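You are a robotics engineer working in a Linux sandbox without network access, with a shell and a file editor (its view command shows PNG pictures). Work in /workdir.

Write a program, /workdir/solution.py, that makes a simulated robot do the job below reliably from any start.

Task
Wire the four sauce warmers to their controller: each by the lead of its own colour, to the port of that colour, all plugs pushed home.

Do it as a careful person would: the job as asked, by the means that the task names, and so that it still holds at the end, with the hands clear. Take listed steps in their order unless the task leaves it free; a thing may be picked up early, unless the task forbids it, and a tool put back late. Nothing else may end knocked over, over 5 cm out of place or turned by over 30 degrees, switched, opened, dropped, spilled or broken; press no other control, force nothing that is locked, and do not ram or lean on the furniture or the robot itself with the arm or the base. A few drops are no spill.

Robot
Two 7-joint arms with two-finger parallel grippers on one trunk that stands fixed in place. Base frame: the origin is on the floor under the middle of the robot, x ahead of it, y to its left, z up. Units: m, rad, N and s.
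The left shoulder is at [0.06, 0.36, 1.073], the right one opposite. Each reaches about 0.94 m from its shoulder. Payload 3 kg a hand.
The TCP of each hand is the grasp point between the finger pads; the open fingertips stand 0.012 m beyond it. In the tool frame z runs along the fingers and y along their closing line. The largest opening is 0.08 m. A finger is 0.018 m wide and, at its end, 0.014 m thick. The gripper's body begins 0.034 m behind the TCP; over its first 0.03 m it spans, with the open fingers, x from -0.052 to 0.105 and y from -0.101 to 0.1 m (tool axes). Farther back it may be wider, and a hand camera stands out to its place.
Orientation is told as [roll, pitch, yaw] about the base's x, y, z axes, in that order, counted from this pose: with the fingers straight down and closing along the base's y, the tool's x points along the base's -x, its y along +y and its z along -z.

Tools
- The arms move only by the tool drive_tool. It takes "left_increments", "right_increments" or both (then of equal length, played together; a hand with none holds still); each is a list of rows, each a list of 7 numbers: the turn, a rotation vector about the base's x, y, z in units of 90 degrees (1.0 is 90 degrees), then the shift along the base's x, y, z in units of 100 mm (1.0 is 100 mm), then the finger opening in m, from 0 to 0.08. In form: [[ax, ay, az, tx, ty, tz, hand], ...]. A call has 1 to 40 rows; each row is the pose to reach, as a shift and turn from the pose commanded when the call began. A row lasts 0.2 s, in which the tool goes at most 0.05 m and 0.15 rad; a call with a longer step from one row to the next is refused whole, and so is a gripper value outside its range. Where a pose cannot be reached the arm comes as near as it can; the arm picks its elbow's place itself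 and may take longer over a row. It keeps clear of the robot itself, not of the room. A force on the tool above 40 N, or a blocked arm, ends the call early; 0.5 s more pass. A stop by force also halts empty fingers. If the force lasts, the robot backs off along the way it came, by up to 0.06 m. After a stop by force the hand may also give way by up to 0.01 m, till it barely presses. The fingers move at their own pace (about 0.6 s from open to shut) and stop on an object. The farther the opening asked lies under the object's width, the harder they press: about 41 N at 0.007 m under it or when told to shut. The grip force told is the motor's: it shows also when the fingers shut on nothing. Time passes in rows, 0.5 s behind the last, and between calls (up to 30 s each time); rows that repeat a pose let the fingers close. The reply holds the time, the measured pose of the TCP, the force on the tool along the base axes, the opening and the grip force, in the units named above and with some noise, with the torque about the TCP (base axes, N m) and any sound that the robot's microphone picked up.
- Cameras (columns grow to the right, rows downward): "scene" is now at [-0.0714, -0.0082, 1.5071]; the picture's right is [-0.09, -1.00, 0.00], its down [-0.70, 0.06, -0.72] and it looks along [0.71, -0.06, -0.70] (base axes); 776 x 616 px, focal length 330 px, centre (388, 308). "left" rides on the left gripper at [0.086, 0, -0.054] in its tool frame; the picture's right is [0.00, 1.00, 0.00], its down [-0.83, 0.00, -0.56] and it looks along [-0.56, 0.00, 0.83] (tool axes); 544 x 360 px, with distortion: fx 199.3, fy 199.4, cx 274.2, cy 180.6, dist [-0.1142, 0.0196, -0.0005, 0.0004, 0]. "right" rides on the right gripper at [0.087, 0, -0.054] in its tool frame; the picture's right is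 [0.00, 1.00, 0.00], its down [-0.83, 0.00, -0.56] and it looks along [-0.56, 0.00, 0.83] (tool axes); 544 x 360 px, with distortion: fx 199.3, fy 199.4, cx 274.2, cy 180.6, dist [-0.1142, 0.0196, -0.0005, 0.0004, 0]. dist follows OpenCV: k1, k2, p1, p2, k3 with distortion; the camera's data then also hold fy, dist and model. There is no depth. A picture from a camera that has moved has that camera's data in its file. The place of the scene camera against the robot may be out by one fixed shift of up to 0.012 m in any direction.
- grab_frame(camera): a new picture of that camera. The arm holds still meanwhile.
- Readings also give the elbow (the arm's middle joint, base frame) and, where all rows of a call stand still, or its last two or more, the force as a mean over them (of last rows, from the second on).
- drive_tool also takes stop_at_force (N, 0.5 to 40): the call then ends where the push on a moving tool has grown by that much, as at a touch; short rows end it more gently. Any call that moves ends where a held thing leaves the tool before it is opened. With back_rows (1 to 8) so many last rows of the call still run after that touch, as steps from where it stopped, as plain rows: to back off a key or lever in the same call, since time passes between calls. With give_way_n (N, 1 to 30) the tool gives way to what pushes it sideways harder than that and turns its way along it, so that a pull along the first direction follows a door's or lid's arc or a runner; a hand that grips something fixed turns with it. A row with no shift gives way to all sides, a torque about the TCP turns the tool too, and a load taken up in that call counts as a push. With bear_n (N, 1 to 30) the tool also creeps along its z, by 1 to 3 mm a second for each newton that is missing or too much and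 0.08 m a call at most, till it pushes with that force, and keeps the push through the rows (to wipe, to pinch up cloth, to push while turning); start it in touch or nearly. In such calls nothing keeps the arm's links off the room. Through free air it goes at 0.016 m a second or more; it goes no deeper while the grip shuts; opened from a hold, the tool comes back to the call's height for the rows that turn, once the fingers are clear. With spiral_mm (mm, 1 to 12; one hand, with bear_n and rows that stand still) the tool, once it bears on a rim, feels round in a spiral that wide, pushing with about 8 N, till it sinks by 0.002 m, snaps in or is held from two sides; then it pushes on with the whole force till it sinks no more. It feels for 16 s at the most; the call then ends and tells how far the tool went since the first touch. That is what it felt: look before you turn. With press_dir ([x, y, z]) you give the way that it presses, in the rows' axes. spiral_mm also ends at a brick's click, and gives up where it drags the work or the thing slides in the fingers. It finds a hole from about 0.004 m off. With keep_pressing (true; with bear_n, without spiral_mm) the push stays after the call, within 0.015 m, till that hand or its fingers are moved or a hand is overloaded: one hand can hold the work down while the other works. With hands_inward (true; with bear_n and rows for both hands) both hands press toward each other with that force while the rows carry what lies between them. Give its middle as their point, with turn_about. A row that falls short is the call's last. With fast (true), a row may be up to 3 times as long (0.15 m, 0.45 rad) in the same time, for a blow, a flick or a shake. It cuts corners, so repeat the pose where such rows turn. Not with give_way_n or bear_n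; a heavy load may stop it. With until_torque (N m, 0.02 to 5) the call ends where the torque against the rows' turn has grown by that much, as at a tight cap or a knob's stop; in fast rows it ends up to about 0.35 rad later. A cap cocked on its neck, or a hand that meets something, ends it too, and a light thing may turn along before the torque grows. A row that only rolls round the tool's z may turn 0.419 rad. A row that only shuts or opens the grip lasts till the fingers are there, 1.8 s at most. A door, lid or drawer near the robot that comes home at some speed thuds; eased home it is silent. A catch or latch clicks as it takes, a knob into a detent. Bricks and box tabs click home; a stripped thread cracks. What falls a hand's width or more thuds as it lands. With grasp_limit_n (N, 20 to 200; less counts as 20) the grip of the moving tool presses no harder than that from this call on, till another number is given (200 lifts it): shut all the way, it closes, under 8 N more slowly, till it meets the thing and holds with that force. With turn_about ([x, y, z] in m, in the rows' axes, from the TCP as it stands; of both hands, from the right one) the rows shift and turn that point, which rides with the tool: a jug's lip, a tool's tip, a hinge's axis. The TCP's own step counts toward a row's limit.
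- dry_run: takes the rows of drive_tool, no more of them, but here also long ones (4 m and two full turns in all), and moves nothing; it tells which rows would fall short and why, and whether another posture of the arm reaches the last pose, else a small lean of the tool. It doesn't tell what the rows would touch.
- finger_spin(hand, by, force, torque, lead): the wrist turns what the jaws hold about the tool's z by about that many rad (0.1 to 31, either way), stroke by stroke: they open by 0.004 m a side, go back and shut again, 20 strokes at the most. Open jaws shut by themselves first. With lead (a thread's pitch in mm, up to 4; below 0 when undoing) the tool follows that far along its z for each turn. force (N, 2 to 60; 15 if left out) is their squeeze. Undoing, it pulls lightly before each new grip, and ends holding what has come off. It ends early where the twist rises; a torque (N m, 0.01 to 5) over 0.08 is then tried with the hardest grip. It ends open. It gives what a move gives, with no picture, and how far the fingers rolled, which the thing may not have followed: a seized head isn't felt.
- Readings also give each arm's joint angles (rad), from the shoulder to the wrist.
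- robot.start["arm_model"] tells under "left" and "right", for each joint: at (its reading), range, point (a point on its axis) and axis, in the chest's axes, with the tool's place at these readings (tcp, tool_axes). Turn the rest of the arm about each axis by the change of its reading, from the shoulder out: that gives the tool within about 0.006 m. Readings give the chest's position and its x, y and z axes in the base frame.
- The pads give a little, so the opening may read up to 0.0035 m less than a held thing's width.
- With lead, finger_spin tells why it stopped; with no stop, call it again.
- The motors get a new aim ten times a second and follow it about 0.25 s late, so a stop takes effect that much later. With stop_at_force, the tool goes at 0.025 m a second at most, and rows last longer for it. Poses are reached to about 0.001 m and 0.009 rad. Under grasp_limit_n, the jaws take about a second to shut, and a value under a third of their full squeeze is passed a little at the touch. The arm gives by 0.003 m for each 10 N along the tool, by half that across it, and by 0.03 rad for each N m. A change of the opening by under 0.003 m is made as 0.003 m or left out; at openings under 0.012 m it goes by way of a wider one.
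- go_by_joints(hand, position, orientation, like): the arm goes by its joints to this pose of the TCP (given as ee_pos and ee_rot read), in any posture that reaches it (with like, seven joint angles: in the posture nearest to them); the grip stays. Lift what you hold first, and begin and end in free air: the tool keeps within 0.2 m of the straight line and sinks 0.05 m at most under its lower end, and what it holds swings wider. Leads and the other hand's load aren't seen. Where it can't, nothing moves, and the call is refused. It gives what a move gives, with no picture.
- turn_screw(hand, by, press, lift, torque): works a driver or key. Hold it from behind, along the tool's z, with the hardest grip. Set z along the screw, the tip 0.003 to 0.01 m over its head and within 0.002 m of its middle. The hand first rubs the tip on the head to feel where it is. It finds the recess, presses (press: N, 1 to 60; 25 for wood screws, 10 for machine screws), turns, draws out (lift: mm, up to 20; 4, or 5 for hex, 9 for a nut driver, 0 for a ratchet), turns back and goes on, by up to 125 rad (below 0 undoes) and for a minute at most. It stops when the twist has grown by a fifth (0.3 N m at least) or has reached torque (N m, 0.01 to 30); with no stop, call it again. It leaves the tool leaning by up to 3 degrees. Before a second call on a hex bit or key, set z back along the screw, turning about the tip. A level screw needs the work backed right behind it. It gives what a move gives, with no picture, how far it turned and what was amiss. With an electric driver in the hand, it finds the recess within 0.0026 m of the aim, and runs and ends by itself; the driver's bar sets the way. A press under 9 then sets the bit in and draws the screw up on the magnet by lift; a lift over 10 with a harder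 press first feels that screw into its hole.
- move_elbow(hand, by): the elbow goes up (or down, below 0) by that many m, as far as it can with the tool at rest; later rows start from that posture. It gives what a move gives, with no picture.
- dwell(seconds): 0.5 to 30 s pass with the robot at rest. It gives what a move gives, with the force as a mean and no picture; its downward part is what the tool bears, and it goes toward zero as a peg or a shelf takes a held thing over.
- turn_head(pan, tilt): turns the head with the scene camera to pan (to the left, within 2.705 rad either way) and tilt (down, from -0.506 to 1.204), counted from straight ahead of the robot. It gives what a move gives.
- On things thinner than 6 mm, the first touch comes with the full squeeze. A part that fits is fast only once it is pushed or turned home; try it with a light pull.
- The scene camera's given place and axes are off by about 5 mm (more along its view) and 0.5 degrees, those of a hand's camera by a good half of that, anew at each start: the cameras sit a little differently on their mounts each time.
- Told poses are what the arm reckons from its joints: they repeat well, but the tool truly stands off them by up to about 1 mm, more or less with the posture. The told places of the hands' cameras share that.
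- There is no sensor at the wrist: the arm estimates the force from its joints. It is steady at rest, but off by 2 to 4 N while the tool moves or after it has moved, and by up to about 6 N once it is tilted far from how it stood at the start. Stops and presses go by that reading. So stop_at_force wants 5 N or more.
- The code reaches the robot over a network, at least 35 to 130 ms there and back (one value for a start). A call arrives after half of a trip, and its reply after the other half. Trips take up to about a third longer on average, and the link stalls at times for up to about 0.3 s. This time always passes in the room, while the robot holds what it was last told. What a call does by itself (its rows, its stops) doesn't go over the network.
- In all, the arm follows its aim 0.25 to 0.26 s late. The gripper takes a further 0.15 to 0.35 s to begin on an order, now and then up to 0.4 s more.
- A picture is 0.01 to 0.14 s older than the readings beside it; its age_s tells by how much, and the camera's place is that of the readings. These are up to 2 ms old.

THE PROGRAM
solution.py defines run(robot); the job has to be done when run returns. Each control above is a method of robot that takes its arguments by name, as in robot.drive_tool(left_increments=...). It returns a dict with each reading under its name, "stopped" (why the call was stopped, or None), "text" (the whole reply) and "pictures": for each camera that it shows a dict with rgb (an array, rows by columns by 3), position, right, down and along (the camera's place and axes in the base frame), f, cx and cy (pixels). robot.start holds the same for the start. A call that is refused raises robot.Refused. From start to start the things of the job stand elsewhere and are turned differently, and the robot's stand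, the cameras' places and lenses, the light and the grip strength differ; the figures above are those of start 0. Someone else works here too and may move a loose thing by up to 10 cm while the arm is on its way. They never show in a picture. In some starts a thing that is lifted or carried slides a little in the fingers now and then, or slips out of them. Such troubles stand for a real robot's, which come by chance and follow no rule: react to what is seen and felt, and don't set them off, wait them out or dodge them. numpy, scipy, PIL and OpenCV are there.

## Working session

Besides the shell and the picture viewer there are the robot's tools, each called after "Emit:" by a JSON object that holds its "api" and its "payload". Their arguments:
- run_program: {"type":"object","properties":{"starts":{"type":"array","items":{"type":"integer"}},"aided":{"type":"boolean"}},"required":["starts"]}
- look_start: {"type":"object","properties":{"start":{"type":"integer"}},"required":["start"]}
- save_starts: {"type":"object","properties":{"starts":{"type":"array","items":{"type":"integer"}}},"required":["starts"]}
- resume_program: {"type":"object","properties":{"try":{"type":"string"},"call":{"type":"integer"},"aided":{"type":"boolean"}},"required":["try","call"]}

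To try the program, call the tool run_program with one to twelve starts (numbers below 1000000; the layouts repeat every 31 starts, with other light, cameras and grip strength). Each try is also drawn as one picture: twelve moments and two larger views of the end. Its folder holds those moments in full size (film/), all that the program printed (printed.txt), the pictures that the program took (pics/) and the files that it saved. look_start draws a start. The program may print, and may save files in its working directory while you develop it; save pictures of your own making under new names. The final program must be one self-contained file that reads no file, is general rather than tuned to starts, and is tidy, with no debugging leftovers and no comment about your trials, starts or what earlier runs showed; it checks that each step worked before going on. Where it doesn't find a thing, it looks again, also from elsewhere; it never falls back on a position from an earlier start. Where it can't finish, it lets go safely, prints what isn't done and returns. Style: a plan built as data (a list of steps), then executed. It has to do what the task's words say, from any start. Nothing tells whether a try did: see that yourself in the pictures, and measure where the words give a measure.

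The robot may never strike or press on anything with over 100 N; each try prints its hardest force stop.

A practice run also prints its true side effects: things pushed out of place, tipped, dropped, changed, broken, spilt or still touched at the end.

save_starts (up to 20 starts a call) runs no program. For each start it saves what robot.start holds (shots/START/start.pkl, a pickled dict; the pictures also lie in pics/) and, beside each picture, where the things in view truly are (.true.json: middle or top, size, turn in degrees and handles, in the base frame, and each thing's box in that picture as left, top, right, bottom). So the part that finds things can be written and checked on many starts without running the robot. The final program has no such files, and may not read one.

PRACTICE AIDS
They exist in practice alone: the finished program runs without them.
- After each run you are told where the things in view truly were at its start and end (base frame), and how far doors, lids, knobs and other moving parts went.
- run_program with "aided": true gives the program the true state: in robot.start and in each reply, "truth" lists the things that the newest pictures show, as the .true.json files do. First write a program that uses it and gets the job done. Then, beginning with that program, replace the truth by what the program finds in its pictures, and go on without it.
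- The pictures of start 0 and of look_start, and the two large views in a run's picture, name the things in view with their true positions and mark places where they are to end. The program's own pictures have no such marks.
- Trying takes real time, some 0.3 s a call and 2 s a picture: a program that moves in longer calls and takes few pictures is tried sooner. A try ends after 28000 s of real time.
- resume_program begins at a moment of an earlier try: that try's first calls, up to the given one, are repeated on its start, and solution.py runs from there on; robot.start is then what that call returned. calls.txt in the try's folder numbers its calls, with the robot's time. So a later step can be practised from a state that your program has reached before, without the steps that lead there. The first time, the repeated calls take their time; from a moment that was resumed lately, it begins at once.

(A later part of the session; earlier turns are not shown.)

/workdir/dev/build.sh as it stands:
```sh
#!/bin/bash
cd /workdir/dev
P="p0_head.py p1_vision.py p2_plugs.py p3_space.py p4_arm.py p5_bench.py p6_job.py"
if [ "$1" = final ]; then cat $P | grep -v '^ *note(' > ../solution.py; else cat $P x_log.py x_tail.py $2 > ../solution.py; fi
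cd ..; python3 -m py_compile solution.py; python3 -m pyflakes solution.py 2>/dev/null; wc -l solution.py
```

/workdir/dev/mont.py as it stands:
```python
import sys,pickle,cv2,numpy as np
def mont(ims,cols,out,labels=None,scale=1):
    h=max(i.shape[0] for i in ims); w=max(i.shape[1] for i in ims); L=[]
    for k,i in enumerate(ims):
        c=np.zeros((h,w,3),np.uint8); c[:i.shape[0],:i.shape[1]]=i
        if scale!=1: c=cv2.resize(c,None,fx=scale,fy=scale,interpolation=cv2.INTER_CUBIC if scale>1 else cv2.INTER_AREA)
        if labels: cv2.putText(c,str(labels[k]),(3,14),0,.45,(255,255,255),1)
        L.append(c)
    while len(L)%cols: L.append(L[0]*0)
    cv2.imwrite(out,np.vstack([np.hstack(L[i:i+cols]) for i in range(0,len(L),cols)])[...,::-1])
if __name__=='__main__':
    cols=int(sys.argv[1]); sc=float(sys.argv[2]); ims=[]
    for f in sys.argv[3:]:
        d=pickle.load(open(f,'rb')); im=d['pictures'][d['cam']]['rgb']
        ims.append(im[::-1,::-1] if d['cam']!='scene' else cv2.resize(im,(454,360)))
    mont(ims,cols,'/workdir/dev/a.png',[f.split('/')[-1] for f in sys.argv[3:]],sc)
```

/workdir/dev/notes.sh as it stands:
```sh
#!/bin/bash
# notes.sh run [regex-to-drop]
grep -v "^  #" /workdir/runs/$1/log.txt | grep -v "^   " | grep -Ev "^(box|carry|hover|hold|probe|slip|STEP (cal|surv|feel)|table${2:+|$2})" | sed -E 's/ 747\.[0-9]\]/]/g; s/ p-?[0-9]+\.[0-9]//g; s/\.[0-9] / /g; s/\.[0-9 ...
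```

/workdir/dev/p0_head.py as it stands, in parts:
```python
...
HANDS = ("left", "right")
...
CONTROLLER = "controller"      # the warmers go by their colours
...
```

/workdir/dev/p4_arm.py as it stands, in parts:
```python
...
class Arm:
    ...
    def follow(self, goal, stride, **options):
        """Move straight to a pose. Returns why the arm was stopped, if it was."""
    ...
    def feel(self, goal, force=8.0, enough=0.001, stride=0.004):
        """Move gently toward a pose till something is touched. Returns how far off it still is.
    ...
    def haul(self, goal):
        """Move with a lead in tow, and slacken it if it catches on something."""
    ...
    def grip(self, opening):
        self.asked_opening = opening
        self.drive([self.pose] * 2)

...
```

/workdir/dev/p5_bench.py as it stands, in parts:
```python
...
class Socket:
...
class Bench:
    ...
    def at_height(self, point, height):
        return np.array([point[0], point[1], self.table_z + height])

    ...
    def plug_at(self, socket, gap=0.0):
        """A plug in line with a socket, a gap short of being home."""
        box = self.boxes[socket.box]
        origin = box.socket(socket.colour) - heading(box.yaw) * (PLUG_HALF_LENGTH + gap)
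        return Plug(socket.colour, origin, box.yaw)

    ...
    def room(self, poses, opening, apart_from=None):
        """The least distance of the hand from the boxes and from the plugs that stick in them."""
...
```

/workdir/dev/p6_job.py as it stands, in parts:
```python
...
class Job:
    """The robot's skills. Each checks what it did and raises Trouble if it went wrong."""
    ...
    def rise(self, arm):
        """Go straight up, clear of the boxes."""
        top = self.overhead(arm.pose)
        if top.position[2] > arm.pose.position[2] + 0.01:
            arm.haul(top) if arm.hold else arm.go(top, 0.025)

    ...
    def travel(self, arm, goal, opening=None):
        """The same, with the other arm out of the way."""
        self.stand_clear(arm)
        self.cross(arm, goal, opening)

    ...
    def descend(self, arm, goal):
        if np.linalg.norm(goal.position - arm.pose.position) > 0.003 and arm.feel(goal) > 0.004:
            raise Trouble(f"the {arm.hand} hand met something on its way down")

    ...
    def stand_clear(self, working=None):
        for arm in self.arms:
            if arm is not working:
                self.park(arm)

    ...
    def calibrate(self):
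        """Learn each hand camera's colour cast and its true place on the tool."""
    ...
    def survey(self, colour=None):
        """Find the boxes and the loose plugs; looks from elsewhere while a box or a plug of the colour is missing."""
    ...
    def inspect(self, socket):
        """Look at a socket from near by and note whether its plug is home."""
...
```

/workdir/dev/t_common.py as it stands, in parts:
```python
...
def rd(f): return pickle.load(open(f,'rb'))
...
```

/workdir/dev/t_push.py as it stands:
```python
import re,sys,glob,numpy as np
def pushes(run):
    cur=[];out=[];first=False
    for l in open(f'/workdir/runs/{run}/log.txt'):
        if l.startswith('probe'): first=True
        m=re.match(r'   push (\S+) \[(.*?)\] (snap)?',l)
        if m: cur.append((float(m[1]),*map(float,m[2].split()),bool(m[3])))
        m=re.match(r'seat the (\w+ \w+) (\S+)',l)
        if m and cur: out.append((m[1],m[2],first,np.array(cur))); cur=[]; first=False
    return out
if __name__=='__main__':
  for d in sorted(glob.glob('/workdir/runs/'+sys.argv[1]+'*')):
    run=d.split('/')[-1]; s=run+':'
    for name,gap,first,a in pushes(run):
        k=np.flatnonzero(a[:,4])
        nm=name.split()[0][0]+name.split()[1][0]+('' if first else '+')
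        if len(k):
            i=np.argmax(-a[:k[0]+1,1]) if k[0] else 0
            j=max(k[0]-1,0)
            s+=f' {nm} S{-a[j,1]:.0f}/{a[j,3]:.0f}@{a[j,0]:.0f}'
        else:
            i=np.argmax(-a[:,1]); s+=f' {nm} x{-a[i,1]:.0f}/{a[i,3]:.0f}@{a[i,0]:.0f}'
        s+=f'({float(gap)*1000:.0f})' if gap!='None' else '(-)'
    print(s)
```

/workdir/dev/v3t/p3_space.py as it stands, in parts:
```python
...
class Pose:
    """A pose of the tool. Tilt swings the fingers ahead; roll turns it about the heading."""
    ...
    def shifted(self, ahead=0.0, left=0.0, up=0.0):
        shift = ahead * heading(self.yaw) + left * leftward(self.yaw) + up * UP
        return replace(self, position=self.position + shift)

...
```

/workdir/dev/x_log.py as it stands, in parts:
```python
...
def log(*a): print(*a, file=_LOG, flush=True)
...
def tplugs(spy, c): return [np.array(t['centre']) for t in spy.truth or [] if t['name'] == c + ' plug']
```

```bash
cd /workdir/dev && cat p2_plugs.py
```

```text
# ---------------------------------------------------------------- plugs

@dataclass
class Plug:
    """A plug. Its origin is the middle of its body; x points along the pin."""
    colour: str
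    origin: np.ndarray
    yaw: float
    pitch: float = 0.0

    @property
    def place(self):
        return place_of([*self.origin, self.yaw, self.pitch])


def plug_outline(view, place, colour):
    """Those edges of a plug's rounded body that bound it in a view."""
    half = np.array([PLUG_HALF_LENGTH, PLUG_HALF_WIDTH, PLUG_HALF_WIDTH]) - PLUG_ROUNDING
    camera = carry(np.linalg.inv(place), view.camera[:3, 3])
    lead = grid(np.linspace(-0.04, -PLUG_HALF_LENGTH, 14), [0], [0]) - camera
    edges = Edges()
    for axis, signs in itertools.product(range(3), grid([1, -1], [1, -1])):
        corner = np.insert(signs, axis, 0)
        if np.sum((corner * camera > half)[corner != 0]) != 1:
            continue
        along = np.eye(3)[axis]
        for share in np.linspace(-0.9, 0.9, 9 if axis == 0 else 5):
            point = half * (corner + share * along)
            ray = (point - camera) / np.linalg.norm(point - camera)
            out = np.cross(along, ray)
            out *= np.sign(out @ corner) / np.linalg.norm(out)
            if np.linalg.norm(np.cross(lead, ray), axis=1).min() > 0.0022:
                edges.add(point + PLUG_ROUNDING * out, along, -out, colour)
    return edges


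def fit_plug(views, plug, doubt, reaches=(4, 3, 2), masked=True):
    """Refine a plug on its outline. Returns it and the share of the outline that agrees."""
    state, agreeing = fit_edges(views, lambda view, place: plug_outline(view, place, plug.colour),
                                [*plug.origin, plug.yaw, plug.pitch], doubt, reaches, 18, masked)
    return Plug(plug.colour, state[:3], *state[3:]), agreeing


def plug_pattern(colour):
    """A body of the colour, wider than a lead, with the lead going on at one end only."""
    def points(xs, ys):
        return colour, grid(xs, ys, [PLUG_HALF_WIDTH])

    body = [points([-0.01, -0.003, 0.003, 0.01], [y]) for y in (-0.0045, 0.0, 0.0045)]
    beside = colour, grid([-0.02, -0.007, 0.007, 0.02], [-0.014, 0.014], [PLUG_HALF_WIDTH])

    def score(right, middle, left, off_body, tail, nose):
        filled = np.minimum(np.minimum(right, left), middle)
        return filled * (0.8 + 0.4 * (tail - nose)) - 0.6 * off_body

    return body + [beside, points([-0.019, -0.023, -0.027], [0.0]), points([0.019, 0.023, 0.027], [0.0])], score


def lead_end(view, plug):
    """Above zero where the picture shows the lead at the plug's tail, below where at its pin."""
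    shown = []
    for way in (-1, 1):
        fan = grid(way * np.array([0.020, 0.023, 0.026, 0.030, 0.035, 0.04]), np.linspace(-1, 1, 7), [0.0])
        fan[:, 1] *= 0.35 * (np.abs(fan[:, 0]) - 0.016)
        fan[:, 2] = -0.1 * (np.abs(fan[:, 0]) - 0.02)
        value, _ = view.look_up(plug.colour + " lead", carry(plug.place, fan))
        shown.append(value.reshape(-1, 7).max(1).mean())
    return shown[0] - shown[1]


def find_plugs(views, colour, area, table_z):
    """The plugs of a colour that lie on the table in an area, the surest first."""
    groups, score = plug_pattern(colour)
    matches = match_on_table(views, groups, score, area, 0.002, np.radians(np.arange(0, 360, 15)), table_z)
    fits = []
    for match, place, yaw in peaks(*matches, 0.008, 0.4, 8):
        rough = Plug(colour, place + PLUG_HALF_WIDTH * UP, yaw)
        seeing = [view for view in views if view.look_up(colour, rough.origin[None])[1][0]]
        if seeing:
            view = min(seeing, key=lambda view: np.linalg.norm(view.camera[:3, 3] - place))
            plug, agreeing = fit_plug([view], rough, [0.005, 0.005, 0.0003, 0.3, 0.01])
            if lead_end(view, plug) < 0:
                plug = replace(plug, yaw=wrap(plug.yaw + math.pi))
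            if agreeing > 0.5:
                fits.append((match + agreeing, plug))
    found = []
    for _, plug in sorted(fits, key=lambda fit: -fit[0]):
        if all(distance_from_plug(other, plug.origin) > 0.004 for other in found):
            found.append(plug)
    return found


def measure_slip(view, hold):
    """How much higher than thought a plug sits in the fingers; None if it isn't seen there.

    The camera looks at the plug's rear, which is wide down to its lower edge and thin below.
    """
    view = view.seen_from(Pose(np.zeros(3), 0.0, hold.tilt).place)
    step = 0.00025
    heights = np.arange(0.016, -0.02, -step)
    rear = grid([-PLUG_HALF_LENGTH], np.arange(-0.009, 0.0091, 0.0005), heights) + hold.offset
    width = 0.0005 * view.look_up(hold.colour, rear)[0].reshape(-1, len(heights)).sum(0)
    body = ramp(width, 0.0075, 0.0115)
    score, row = max((body[row - 24:row].mean() - 0.5 * body[row:row + 12].mean(), row)
                     for row in range(24, len(heights) - 12))
    edge = heights[row - 8] - step * body[row - 8:row + 8].sum()
    return edge + PLUG_HALF_WIDTH - PLUG_ROUNDING if score > 0.7 else None


def measure_seat(views, box, colour):
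    """How far the plug of a colour stands out of its socket on a box; None if there is none."""
    views = [view.seen_from(np.linalg.inv(box.place) @ view.tool) for view in views]
    y = box.offsets()[box.colours.index(colour)]
    fits = [fit_plug(views, Plug(colour, np.array([-PLUG_HALF_LENGTH - gap, y, 0.0]), 0.0),
                     [0.003, 0.0007, 0.0003, 0.04, 0.04], (3, 2)) for gap in (0.0, 0.004, 0.008)]
    plug, agreeing = max(fits, key=lambda fit: fit[1])
    return -plug.origin[0] - PLUG_HALF_LENGTH if agreeing > 0.5 else None


def seen_leads(views, colours, points):
    """How plainly the nearest view shows a lead of these colours at each point, 0 to 1."""
    shown = np.zeros(points.shape[:-1])
    middle = points.reshape(-1, 3).mean(0)
    for view in sorted(views, key=lambda view: -np.linalg.norm(view.camera[:3, 3] - middle)):
        pixels = view.project(points)
        value = np.max([sample(view.maps[colour + " lead"], pixels) for colour in colours], axis=0)
        shown = np.where(sample(view.clear, pixels) > 0.99, value, shown)
    return shown


def trace_lead(views, plug, length, table_z):
    """Follow a lead from a plug's tail. Returns spots on it, each heading back to the plug."""
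    ahead = np.arange(0.002, 0.03, 0.002)
    point = plug.origin - PLUG_TAIL * heading(plug.yaw)
    yaw, spots, lost = plug.yaw, [], 0
    while len(spots) * TRACE_STEP < length and lost < 7:
        point[2] = max(table_z + LEAD_RADIUS, point[2] - 0.35 * TRACE_STEP)
        turns, bends = grid(np.linspace(-0.4, 0.4, 9), np.linspace(-36, 36, 9)).T
        yaws = yaw + turns[:, None] + bends[:, None] * ahead
        arcs = point - 0.002 * np.cumsum(np.stack([np.cos(yaws), np.sin(yaws), 0 * yaws], -1), axis=1)
        shown = seen_leads(views, [plug.colour], arcs)
        best = np.argmax(shown.mean(1) - 0.25 * np.abs(turns) - 0.002 * np.abs(bends))
        point, yaw = arcs[best, 1], yaws[best, 1]
        lost = 0 if shown[best, 1] > 0.3 else lost + 1
        spots.append(Plug(plug.colour, point.copy(), yaw))
    return spots[:len(spots) - lost]


def find_table_edge(views, table_z):
    """Two points on the near edge of the table, which is lighter than the floor."""
    def contrast(ends):
        line = np.linspace([ends[0], -0.35, table_z], [ends[1], 0.35, table_z], 60)
        steps = []
        for view in views:
            (top, on), (floor, off) = (view.look_up("light", line + [x, 0, 0]) for x in (0.004, -0.004))
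            steps.extend(np.clip(top - floor, -0.3, 0.3)[on & off])
        return np.sum(steps)

    guesses = grid(np.arange(0.42, 0.62, 0.004), np.arange(-0.04, 0.041, 0.005)) @ [[1, 1], [-1, 1]]
    right, left = max(guesses, key=contrast)
    return np.array([right, -0.35, table_z]), np.array([left, 0.35, table_z])
```

```bash
cd /workdir/dev && cat > e_res.py <<'E'

def resumed_job(spy, filled):
    start = dict(spy.start); start['pictures'] = {}
    for h in HANDS:
        rep = spy.grab_frame(camera=h); pics = {**start['pictures'], **rep['pictures']}; start.update(rep); start['pictures'] = pics
    spy.start = start; spy.last.update(start)
    job = Job(spy); b = job.bench
    b.filled = {Socket(*f) for f in filled}; b.home = set(b.filled); b.felt_home = set(b.filled)
    for arm in job.arms: job.rise(arm)
    job.stand_clear(); job.calibrate(); job.survey(); job.surveyed = False
    return job
E
cat > e_ring.py <<'E'

def _run(spy):
    job = resumed_job(spy, [(CONTROLLER, 'green'), ('green', 'green'), (CONTROLLER, 'blue')]); b = job.bench
    s = Socket(CONTROLLER, 'blue'); job.inspect(s)
    plug = b.plug_at(s); arm = job.arms[0]
    def snap(tag):
        spy.tag = tag; spy.grab_frame(camera=arm.hand); spy.grab_frame(camera='scene'); log('T', tag, arm.force, arm.opening, [np.round(p, 3) for p in tplugs(spy, 'blue')])
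    ring = Pose(b.at_height(plug.origin, 0.0165), plug.yaw).shifted(-0.04)
    log('room', b.room([ring], 0.03, s))
    job.travel(arm, ring, 0.03); job.descend(arm, ring); snap('open'); arm.grip(0.0); snap('shut')
    T = Pose(b.at_height((0.68, plug.origin[1] + 0.38), 0.17), -1.4, 0.15)
    W = Pose(b.at_height((0.6, plug.origin[1] + 0.06), 0.15), -0.3, 0.3)
    for k, goal in enumerate([ring.shifted(-0.06, up=0.02), W, replace(T, position=(T.position + W.position) / 2, yaw=-1.0), T]):
        log('stopped', arm.follow(goal, 0.02, stop_at_force=8.0)); snap('m%d' % k)
    log('off', arm.feel(T.at_height(b.table_z + 0.03))); snap('low')
    arm.grip(0.08); snap('opened')
    job.rise(arm); snap('up')
E
cat e_res.py e_ring.py > e_tmp.py; ./build.sh dev e_tmp.py
```

```text
2101 solution.py
```

Emit:
{"api": "resume_program", "payload": {"try": "022_start9", "call": 286, "aided": true}}

```text
start 9: the program ran to its end; ended at 753 s after 57 calls; force stops 0; side effects: sw blue lead is still touched; picture: runs/023_start9/film.png
truly, at the start (base frame, m): red lead middle [0.575, -0.273, 0.742]; red plug middle [0.617, -0.128, 0.746], turned -14.0 degrees; red plug middle [0.657, -0.146, 0.746], turned -17.0 degrees; yellow lead middle [0.7, 0.199, 0.743]; yellow plug middle [0.627, 0.068, 0.746], turned -136.0 degrees; yellow plug middle [0.668, 0.051, 0.746], turned 167.0 degrees; green lead middle [0.699, -0.206, 0.742]; green plug middle [0.671, -0.055, 0.746], turned 103.0 degrees; green plug middle [0.714, -0.061, 0.746], turned 64.0 degrees; blue lead middle [0.746, 0.3, 0.744]; blue plug middle [0.692, 0.157, 0.746], turned -90.0 degrees; blue plug middle [0.739, 0.151, 0.746], turned 148.0 degrees; pesto warmer middle [0.807, -0.142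, 0.808], turned -91.0 degrees; curry warmer middle [0.839, 0.241, 0.808], turned -87.0 degrees; gravy warmer middle [0.828, 0.401, 0.808], turned -73.0 degrees; cream warmer middle [0.873, -0.308, 0.808], turned -103.0 degrees
truly, at the end (base frame, m): red lead middle [0.649, -0.459, 0.743]; red plug middle [0.731, -0.551, 0.747], turned 103.0 degrees; red plug middle [0.78, -0.545, 0.746], turned 2.0 degrees; yellow lead middle [0.723, 0.465, 0.747]; yellow plug middle [0.75, 0.604, 0.746], turned -160.0 degrees; yellow plug middle [0.704, 0.585, 0.749], turned 121.0 degrees; green lead middle [0.606, -0.065, 0.752]; green plug middle [0.728, -0.141, 0.774], turned 65.0 degrees; green plug middle [0.756, -0.017, 0.774], turned -16.0 degrees; blue lead middle [0.684, 0.235, 0.86]; blue plug middle [0.758, 0.027, 0.775], turned -11.0 degrees; blue plug middle [0.643, 0.439, 0.867], turned -143.0 degrees; gravy warmer middle [0.828, 0.4, 0.808], turned -73.0 degrees; curry warmer middle [0.839, 0.241, 0.808], turned -87.0 degrees; warmer controller middle [0.834, 0.044, 0.771], turned -93.0 degrees
```

```bash
cd /workdir/dev; grep -E "^(T|stopped|off|room)" ../runs/023_start9/log.txt | cut -c1-170; cat > t_tmp.py <<'E'
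from t_common import *
run=sys.argv[1]
O=[];L=[]
for f in sorted(glob.glob(f'/workdir/runs/{run}/p0[0-9]*.pkl')):
    tag=f.split('/')[-1].split('_')[1]
    if tag not in sys.argv[2].split(','): continue
    d=rd(f); im=d['pictures'][d['cam']]['rgb']
    if d['cam']=='scene': im=cv2.resize(im[170:410,200:560],(544,360),interpolation=cv2.INTER_CUBIC)
    O.append(cv2.resize(im,(400,265),interpolation=cv2.INTER_AREA)); L.append(tag)
mont(O,4,'/workdir/dev/a.png',L)
E
python3 t_tmp.py 023_start9 shut,m1,m3,low,opened,up
```

```text
room 0.004232314323987136
T open [-0.2  2.5  1.8] 0.0304 [array([0.758, 0.027, 0.774]), array([0.554, 0.151, 0.492])]
T shut [-0.1  2.6  1.8] 0.0 [array([0.758, 0.027, 0.774]), array([0.554, 0.151, 0.492])]
stopped None
T m0 [ 2.2 -0.6 -1.1] 0.0 [array([0.758, 0.027, 0.774]), array([0.554, 0.137, 0.495])]
stopped None
T m1 [ 2.  -0.3 -4.2] 0.0 [array([0.758, 0.027, 0.775]), array([0.545, 0.103, 0.607])]
stopped None
T m2 [-0.3 -4.8 -3.8] 0.0 [array([0.758, 0.027, 0.775]), array([0.536, 0.226, 0.69 ])]
stopped None
T m3 [-0.7 -0.7 -0.5] 0.0 [array([0.758, 0.028, 0.775]), array([0.685, 0.456, 0.822])]
off 0.0006097884616581586
T low [-0.3 -0.2  2.1] 0.0 [array([0.758, 0.028, 0.775]), array([0.69 , 0.455, 0.748])]
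T opened [-0.3  0.   1.8] 0.0798 [array([0.758, 0.028, 0.775]), array([0.656, 0.452, 0.747])]
T up [-0.1 -1.8 -0.5] 0.0798 [array([0.758, 0.027, 0.775]), array([0.643, 0.438, 0.866])]
```

View /workdir/dev/a.png

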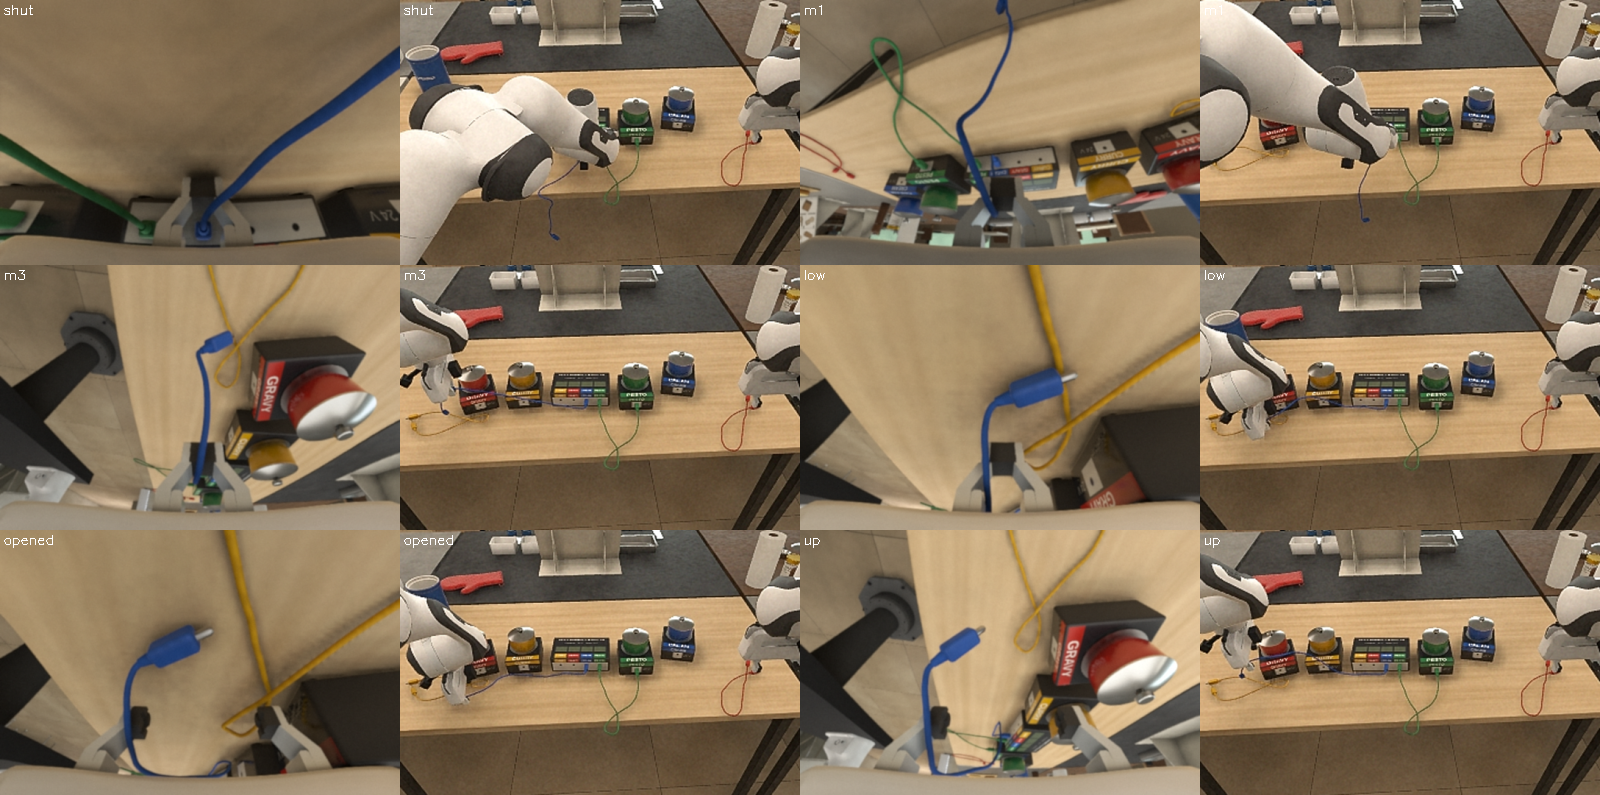

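```bash
cd /workdir/dev && cat > e_ring.py <<'E'

def _run(spy):
    job = resumed_job(spy, [(CONTROLLER, 'green'), ('green', 'green'), (CONTROLLER, 'blue')]); b = job.bench
    s = Socket(CONTROLLER, 'blue'); job.inspect(s)
    plug = b.plug_at(s)
    def snap(tag):
        spy.tag = tag; spy.grab_frame(camera=arm.hand); log('T', tag, arm.force, arm.opening, [np.round(p*1000) for p in tplugs(spy, 'blue') if abs(p[1]-.027)>.01])
    for side in (1, -1, 1, -1):
        arm = job.arms[side < 0]
        ring = Pose(b.at_height(plug.origin, 0.0165), plug.yaw).shifted(-0.038)
        job.travel(arm, ring, 0.03); job.descend(arm, ring); arm.grip(0.0); snap('shut')
        def at(way, h, turn=0.0): return Pose(b.at_height((0.665, plug.origin[1] + side * way), h), -1.35 * side + turn, 0.0)
        W = Pose(b.at_height((0.6, plug.origin[1] + 0.06 * side), 0.2), -0.3 * side, 0.3)
        for goal in [ring.shifted(-0.06, up=0.02), W, at(0.31, 0.22)]: arm.haul(goal)
        snap('high')
        log('room', b.room([at(0.35, 0.035), at(0.38, 0.035, 0.7), at(0.41, 0.035, -0.7)], 0.05))
        arm.haul(at(0.35, 0.035)); arm.grip(0.05); snap('opened')
        arm.haul(at(0.35, 0.035, 0.7)); arm.haul(at(0.38, 0.035, 0.7)); snap('one')
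        arm.haul(at(0.38, 0.035, -0.7)); arm.haul(at(0.41, 0.035, -0.7)); snap('two')
        job.rise(arm); snap('up')
E
cat e_res.py e_ring.py > e_tmp.py; ./build.sh dev e_tmp.py
```

```text
2104 solution.py
```

Emit:
{"api": "resume_program", "payload": {"try": "022_start9", "call": 286, "aided": true}}

```text
start 9: the program ran to its end; ended at 838 s after 77 calls; force stops 0; side effects: sw blue lead is still touched; picture: runs/024_start9/film.png
truly, at the start (base frame, m): red lead middle [0.575, -0.273, 0.742]; red plug middle [0.617, -0.128, 0.746], turned -14.0 degrees; red plug middle [0.657, -0.146, 0.746], turned -17.0 degrees; yellow lead middle [0.7, 0.199, 0.743]; yellow plug middle [0.627, 0.068, 0.746], turned -136.0 degrees; yellow plug middle [0.668, 0.051, 0.746], turned 167.0 degrees; green lead middle [0.699, -0.206, 0.742]; green plug middle [0.671, -0.055, 0.746], turned 103.0 degrees; green plug middle [0.714, -0.061, 0.746], turned 64.0 degrees; blue lead middle [0.746, 0.3, 0.744]; blue plug middle [0.692, 0.157, 0.746], turned -90.0 degrees; blue plug middle [0.739, 0.151, 0.746], turned 148.0 degrees; pesto warmer middle [0.807, -0.142, 0.808], turned -91.0 degrees; curry warmer middle [0.839, 0.241, 0.808], turned -87.0 degrees; gravy warmer middle [0.828, 0.401, 0.808], turned -73.0 degrees; cream warmer middle [0.873, -0.308, 0.808], turned -103.0 degrees
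truly, at the end (base frame, m): red lead middle [0.649, -0.459, 0.743]; red plug middle [0.735, -0.55, 0.747], turned 109.0 degrees; red plug middle [0.781, -0.545, 0.746], turned -5.0 degrees; green lead middle [0.607, -0.065, 0.751]; green plug middle [0.728, -0.141, 0.774], turned 64.0 degrees; green plug middle [0.756, -0.017, 0.774], turned -9.0 degrees; blue lead middle [0.684, -0.171, 0.759]; blue plug middle [0.754, 0.027, 0.772], turned -106.0 degrees; blue plug middle [0.642, -0.421, 0.749], turned -141.0 degrees; warmer controller middle [0.834, 0.044, 0.771], turned -93.0 degrees; pesto warmer middle [0.807, -0.142, 0.808], turned -91.0 degrees; curry warmer middle [0.839, 0.241, 0.808], turned -87.0 degrees; cream warmer middle [0.873, -0.308, 0.808], turned -103.0 degrees; gravy warmer middle [0.828, 0.4, 0.808], turned -73.0 degrees
: _run(_SPY)
         ~~~~^^^^^^
  File "solution.py", line 2098, in _run
    for goal in [ring.shifted(-0.06, up=0.02), W, at(0.31, 0.22)]: arm.haul(goal)
                                                                   ~~~~~~~~^^^^^^
  File "solution.py", line 1016, in haul
    raise Trouble(f"the {self.hand} hand or its lead is caught")
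<run_path>.Trouble: the left hand or its lead is caught
```

```bash
cd /workdir/dev && grep -E "^(T|stopped|off|room|haul)" ../runs/024_start9/log.txt | cut -c1-120; sed -i 's/(400,265)/(320,212)/; s/mont(O,4/mont(O,5/' t_tmp.py; cp t_tmp.py t_tags.py; python3 t_tags.py 024_start9 high,opened,one,two,up
```

```text
T shut [0.  1.4 1.3] 0.0 [array([554., 151., 492.])]
T high [ 1.4 -2.7 -1.6] 0.0 [array([669., 393., 833.])]
room 0.0077030940605155584
T opened [ 1.3  0.7 -1.8] 0.0499 [array([701., 466., 750.])]
T one [-1.5 -1.1  0.7] 0.0499 [array([644., 462., 754.])]
T two [-0.5 -1.   0.1] 0.0499 [array([654., 467., 756.])]
T up [-1.3  0.1 -2.4] 0.0499 [array([646., 466., 754.])]
T shut [ 1.  -1.2  1.6] 0.0 [array([646., 464., 754.])]
T high [ 0.2  1.9 -2.1] 0.0 [array([ 635., -332.,  837.])]
room 0.02954200296468524
T opened [ 0.  -0.4  1. ] 0.0502 [array([ 539., -371.,  701.])]
T one [-0.7  2.8 -1. ] 0.0502 [array([ 543., -400.,  743.])]
T two [ 0.8  3.6 -0.1] 0.0504 [array([ 540., -363.,  735.])]
T up [-1.3  1.1  0.3] 0.0502 [array([ 642., -421.,  749.])]
T shut [-0.7 -0.3  1.8] 0.0026 [array([ 642., -421.,  749.])]
haul stop [ 3.5  1.6 -0.4] 0.0026 @75 p24
haul stop [ 1.7  1.6 -0.3] 0.0026 @76 p24
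Traceback (most recent call last):
```

View /workdir/dev/a.png

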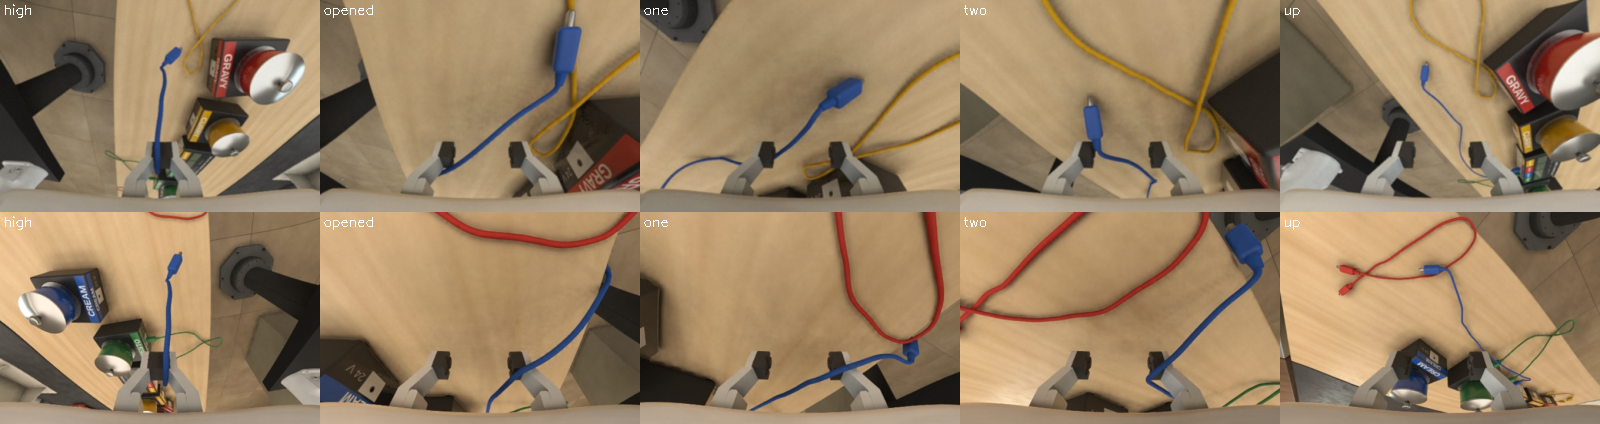

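```bash
cd /workdir/dev; for s in 18 24 2 0; do echo "== $s"; ./notes.sh 022_start$s 'STEP|straighten|take|pinned @|pinched|seat.*True|set aside' | sed -E 's/ 74[0-9]\.?\]/]/g; s/ @[0-9]+//; s/\| way $//; s/fetch the //; s/ 0.0000//g' | cut -c1-110; done
```

```text
== 18
put yellow[727. 594 747. ] y86 p12
put yellow[675. 594 747. ] y86 p16
aside 1.0376 P[651. -253. 752.] y4 t0.00 r0.00 P[590. -313. 767.] y4 t0.00 r0.00 P[590. -686. 767.] y4 t0.00 r
green warmer green[720 -153 747. ] y91 green[677 -154. 747. ] y95 | way green[677 -154. 747. ] y95 p22
put green[636. -110 747. ] y86 p23
green warmer green[721. -152 747. ] y92 green[636 -110 747. ] y87 | way p26
rake P[739. -164. 758.] y-1 t0.38 r0.00 -0.0045 p26
TROUBLE there is no room behind the green plug p26
green warmer green[721 -152 747. ] y92 green[636 -110 747. ] y86 | way p29
tow 2.4690 right P[652. -359. 752.] y51 t0.00 r0.00 49 P[536. -390. 767.] y51 t0.00 r0.00 p29
green warmer green[681. -221 747. ] y45 green[623 -169 747. ] y63 | way green[623 -169 747. ] y63 p32
green port green[636 -143 747. ] y42 | way p39
blue port blue[670 121 747. ] y268 blue[626 123 747. ] y268 | way p46
blue warmer blue[516 21 747. ] y247 | way p53
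yellow port yellow[721 552 747. ] y14 yellow[677 593 747. ] y81 | way p60
yellow warmer yellow[653. 384 747. ] y75 | way p67
red port red[623 -419 747. ] y108 red[541 -448 747. ] y108 | way red[541 -448 747. ] y108 p74
put red[571. -261 747. ] y-29 0.0003 p76
red port red[617 -413. 747. ] y7 red[564 -232 747. ] y15 | way red[564 -232 747. ] y15 p79
put red[649. -141 747. ] y0 0.0039 p81
red port red[613 -412 747. ] y352 red[643 -143 747. ] y32 | way p84
red warmer red[668 -126 747. ] y352 | way p91
== 24
aside 1.0513 P[593. 495. 751.] y368 t0.00 r0.00 P[638. 540. 766.] y368 t0.00 r0.00 P[638. 732. 766.] y368 t0.0
aside 1.0305 P[574. -365. 751.] y362 t0.00 r0.00 P[638. -429. 766.] y362 t0.00 r0.00 P[638. -628. 766.] y362 t
green warmer green[652. -122] y85 green[609 -112.] y85 | way p17
green port green[610 -92.] y73 | way p24
blue port blue[703 145] y259 blue[660 154] y258 | way p31
blue warmer blue[555 48] y252 | way p38
yellow warmer yellow[677 472] y268 yellow[604 466] y269 | way p45
tow 1.1206 left P[569. 305. 751.] y334 t0.00 r0.00 5 P[682. 192. 766.] y334 t0.00 r0.00 p54
tow 1.0726 left P[571. 236. 751.] y348 t0.00 r0.00 5 P[725. 195. 766.] y348 t0.00 r0.00 p59
tow 1.0402 left P[578. 219. 751.] y3 t0.00 r0.00 7 P[716. 299. 766.] y3 t0.00 r0.00 p64
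tow 1.0450 left P[578. 260. 751.] y4 t0.00 r0.00 7 P[716. 340. 766.] y4 t0.00 r0.00 p69
tow 1.1550 left P[623. 270. 751.] y324 t0.00 r0.00 7 P[708. 185. 766.] y324 t0.00 r0.00 p75
tow 1.0414 left P[569. 229. 751.] y357 t0.00 r0.00 5 P[718. 377. 766.] y357 t0.00 r0.00 p80
tow 1.0838 left P[569. 321. 751.] y345 t0.00 r0.00 5 P[674. 139. 766.] y345 t0.00 r0.00 p85
tow 1.0334 left P[579. 200. 751.] y359 t0.00 r0.00 7 P[717. 280. 766.] y359 t0.00 r0.00 p90
TROUBLE found no loose yellow plug p93
yellow port yellow[566 -14] y179 | way p96
red port red[706 -334] y43 red[554 -174] y77 | way red[554 -174] y77 p103
put red[606. -53] y86 0.0240 p105
red port red[712 -331] y0 red[608. -53] y79 | way red[608. -53] y79 p108
put red[619. 51] y86 p110
red port red[712 -329] y327 red[619 50] y83 | way p113
red warmer red[630 100.] y36 | way p120
== 2
put yellow[727. 606] y86 p12
put yellow[675. 606] y86 p16
aside 1.0515 P[577. -399. 752.] y-8 t0.00 r0.00 P[590. -412. 767.] y-8 t0.00 r0.00 P[590. -674. 767.] y-8 t0.0
green warmer green[691. -48] y98 green[647 -54] y98 | way p22
green port green[654. -109. ] y89 | way p29
blue port blue[709 105] y299 blue[670 84. 747. ] y299 | way blue[670 84. 747. ] y299 p36
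put blue[610. 35. ] y-57 p37
blue port blue[710 106. ] y301 blue[610 38 747. ] y300 | way p40
blue warmer blue[604 -34] y299 | way p47
yellow port yellow[718 572 747. ] y17 yellow[677 610. 747. ] y81 | way p54
yellow warmer yellow[593. 369] y85 | way p61
red port red[620. -414 ] y91 red[548 -417 747. ] y91 | way red[548 -417 747. ] y91 p68
put red[571. -266 ] y-29 p70
red port red[624 -401 747. ] y1 red[572 -250 ] y2 | way red[572 -250 ] y2 p73
put red[584. -251 ] y-29 0.0566 p75
red port red[624 -400 ] y-3 red[583 -250 747. ] y348 | way p78
red warmer red[580 -220 ] y3 | way p85
put red[688. -130 ] y0 0.0040 p86
red warmer red[685 -105 ] y307 | way p89
== 0
aside 1.0245 P[640. 413. 752.] y359 t0.00 r0.00 P[642. 415. 767.] y359 t0.00 r0.00 P[642. 624. 767.] y359 t0.0
aside 1.0337 P[658. -498. 752.] y-3 t0.00 r0.00 P[642. -513. 767.] y-3 t0.00 r0.00 P[642. -736. 767.] y-3 t0.0
green warmer green[665 -96] y117 green[626 -117 ] y117 | way p17
green port green[653 -161 ] y107 | way p24
blue port blue[684 138] y281 blue[644 106] y282 | way blue[644 106] y282 p31
put blue[623. 79] y-86 p32
blue port blue[690. 128] y262 blue[624 79] y273 | way p35
blue warmer blue[586. -100 ] y284 | way p42
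yellow warmer yellow[745 294] y50 yellow[631 -180 ] y282 | way p49
yellow port yellow[637. -184. ] y284 | way p56
red port red[667 -473 ] y91 red[592 -486 ] y88 | way red[592 -486 ] y88 p63
put red[623. -130 ] y57 p65
red port red[715 -444 ] y347 red[620 -131 ] y58 | way red[620 -131 ] y58 p68
put red[623. -70] y57 p70
red port red[714 -442 ] y327 red[621 -70] y57 | way p73
red warmer red[623 -39] y46 | way p80
```

```bash
cd /workdir/dev && awk '/^fetch the yellow port/{f=1} /STEP free_lead red/{f=0} f' ../runs/022_start22/log.txt | grep -v "^  #" | cut -c1-110 | head -75; python3 t_push.py 022 2>/dev/null | tail -8 | cut -c1-200
```

```text
fetch the yellow port yellow[560.4 397.7 746.7] y188 p-0.0 | way @445 p87
take yellow[560.4 397.7 746.7] y188 p-0.0 0.2452 left G(a0 u0.00 t0.30 r0.00 c1 e0) @446 p87
hover yellow[559.8 399.  747.6] y190 p0.1 0.6761 @451 p88
      err [-0.2  1.   1.6]
hold [ 2.9 -0.  -9.1] 0.0123 @454 p88
carry 0.0980 0.0000 @454 p88
box controller [740.   -6.6 773.5] y-1.8 -> [740.   -7.1 773.8] y-1.8 @458 p89
slip -0.0011 0.0123 @460 p90
probe 0.0000 [0.1 0.4 0.5] @462 p90
   twists [-14.  14.] 
   push -1.0 [-0.5 -0.1 -1.7]  -1.0 
   push 0.5 [-2.4  1.  -1.2]  -1.0 
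   push 1.5 [-4.5 -0.  -0.6]  -0.8 
   push 3.7 [-1.1  0.9 -0.5]  -0.8 
   push 4.8 [-4.   0.4 -1.7]  -1.0 
   push 5.7 [-7.8  2.5  0. ]  -0.7 
   push 6.2 [-11.    1.4   2.8]  -0.6 
   push 6.2 [-11.4   2.9   2.9]  -0.5 
   push 6.3 [-10.9   2.    1.4]  -0.5 
   push 6.7 [-13.3   2.7   3.9]  -0.5 
   push 7.7 [-14.8   3.3   2.1]  -0.7 
   push 7.8 [-12.6   2.6   2.2]  -0.5 
   push 7.9 [-12.7   3.    3.4]  -0.7 
   push 8.5 [-14.8   1.1   0.5]  -0.8 
   push 8.9 [-12.5   2.9   2.3]  -0.8 
   push 8.9 [-13.6   3.4   2.5]  -0.6 
   push 9.0 [-14.4   2.8   2.3]  -0.6 
   push 9.3 [-12.4   3.6   2.3]  -0.6 
   push 10.1 [-14.5   2.3   2.2]  -0.6 
   push 10.1 [-12.5   2.7   1. ]  -0.6 
   push 10.3 [-13.2   2.1   2.2]  -0.6 
   push 10.6 [-14.8   2.9   1.8]  -0.6 
   push 11.0 [-13.8   2.4   0.9]  -0.6 
box controller [740.   -7.1 773.8] y-1.8 -> [741.8  -6.2 773.9] y-2.6 @492 p91
seat the yellow port 0.0033 False @492 p91
   twists [-14.  14.] 
   push 5.1 [-6.1 -0.8  2.1]  0.0 
   push 5.9 [-13.    2.1   3.8]  0.0 
   push 6.1 [-12.8   1.2   2.3]  -0.1 
   push 6.2 [-11.2   1.6   4.2]  -0.2 
   push 6.4 [-12.5   4.    3.6]  -0.3 
   push 7.1 [-13.9   2.    4.1]  0.0 
   push 7.4 [-14.3   2.1   3.2]  -0.2 
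   push 7.6 [-11.5   3.3   0. ]  -0.3 
   push 8.0 [-14.4   1.8   1.6]  -0.3 
   push 8.6 [-15.    0.9   2.2]  -0.4 
   push 8.9 [-15.3   0.9   2.4]  -0.5 
   push 9.1 [-14.3   1.7   1. ]  -0.5 
   push 9.5 [-10.9   1.5   1.5]  -0.5 
   push 10.8 [-13.7   3.1   2.8]  -0.4 
   push 11.1 [-13.4   2.6   1.5]  -0.5 
   push 11.2 [-12.2   3.8   2. ]  -0.5 
   push 11.5 [-12.9   4.6   2.4]  -0.5 
   push 14.6 [-7.9  0.7  1.3]  -0.5 
   push 15.7 [-8.1  1.6  0.9]  -0.8 
   push 17.7 [-5.8  2.   0.5]  0.4 
box controller [741.8  -6.2 773.9] y-2.6 -> [747.9  -5.4 773.5] y-4.8 @524 p92
seat the yellow port 0.0051 False @524 p92
   twists [-14.  14.] 
   push 5.2 [-5.   3.8  1.2]  0.1 
   push 5.8 [-11.3   3.1   2.9]  -0.1 
   push 6.0 [-11.9   2.5   2.2]  -0.1 
   push 6.3 [-11.6   3.1   1.6]  -0.1 
   push 6.8 [-11.    1.8   1.9]  0.1 
   push 7.1 [-12.6   3.9   1.4]  0.0 
   push 7.3 [-10.8  -1.    2.2]  0.2 
   push 8.0 [-11.4   1.7   2.6]  -0.1 
   push 8.4 [-11.4   4.1   2. ]  -0.2 
   push 8.5 [-10.6   2.7   2.2]  -0.2 
   push 10.7 [-9.8  1.1  1.9]  0.2 
   push 10.7 [-10.9   0.3   2.4]  0.3 
   push 10.9 [-11.5   2.5   1.8]  0.3 
   push 11.8 [-11.9   2.    3. ]  0.4 
   push 11.8 [-12.1   2.9   3.9]  0.4 
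   push 12.0 [-11.3   2.7   3. ]  0.4 
022_start0: gw S4/-2@6(1) gp S5/1@8(1) bp S8/0@7(1) bw S1/2@7(1) yw S6/4@6(1) yp S4/0@5(1) rp S4/2@5(2) rw S5/2@4(1)
022_start16: gw S-0/-1@7(1) gp S1/2@6(1) bp S4/-0@5(1) bw S6/3@6(1)
022_start18: gw S-0/-2@7(1) gp S2/-1@6(1) bp S7/1@6(1) bw S3/4@6(1) yp S4/1@6(2) yw S5/-0@5(2) rp S5/2@6(2) rw S5/2@7(1)
022_start2: gw S4/2@7(1) gp S5/2@6(1) bp S3/2@5(1) bw S2/3@4(1) yp S1/0@7(1) yw S7/-1@11(1) rp S-1/-1@6(1) rw S10/-4@5(1)
022_start22: gw S6/-0@7(2) gp S2/2@8(1) bp S3/-0@9(1) bw S3/2@6(0) yw S6/2@9(2) yp x15/2@8(3) yp+ x15/2@9(5) yp+ x13/1@7(5) yp+ x11/2@15(5) rp S6/2@7(2) rw S6/1@5(1)
022_start24: gw S4/0@8(1) gp S5/1@5(0) bp S4/-2@8(1) bw S5/1@8(0) yw S4/1@10(1) yp S4/2@5(1) rp S7/3@6(1) rw S3/-3@6(2)
022_start7: gw S3/-2@10(0) gp S0/-4@13(0) bp S6/-1@7(0) bw S4/0@8(1) yp S6/3@4(3) yw S5/2@5(2)
022_start9: gw S3/2@6(1) gp S1/-0@5(1) bp S6/2@8(1)
```

```bash
cd /workdir/dev && cat > t_pics.py <<'E'
from t_common import *
O=[];L=[]
for a in sys.argv[1:]:
    run,ns=a.split(':')
    for n in ns.split(','):
        d=rd(glob.glob(f'/workdir/runs/{run}/p{int(n):03d}_*')[0]); O.append(d['pictures'][d['cam']]['rgb']); L.append(run[4:]+' '+n)
mont(O,3,'/workdir/dev/a.png',L)
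E
python3 t_pics.py 022_start22:89,91,93
```

```text
(no output)
```

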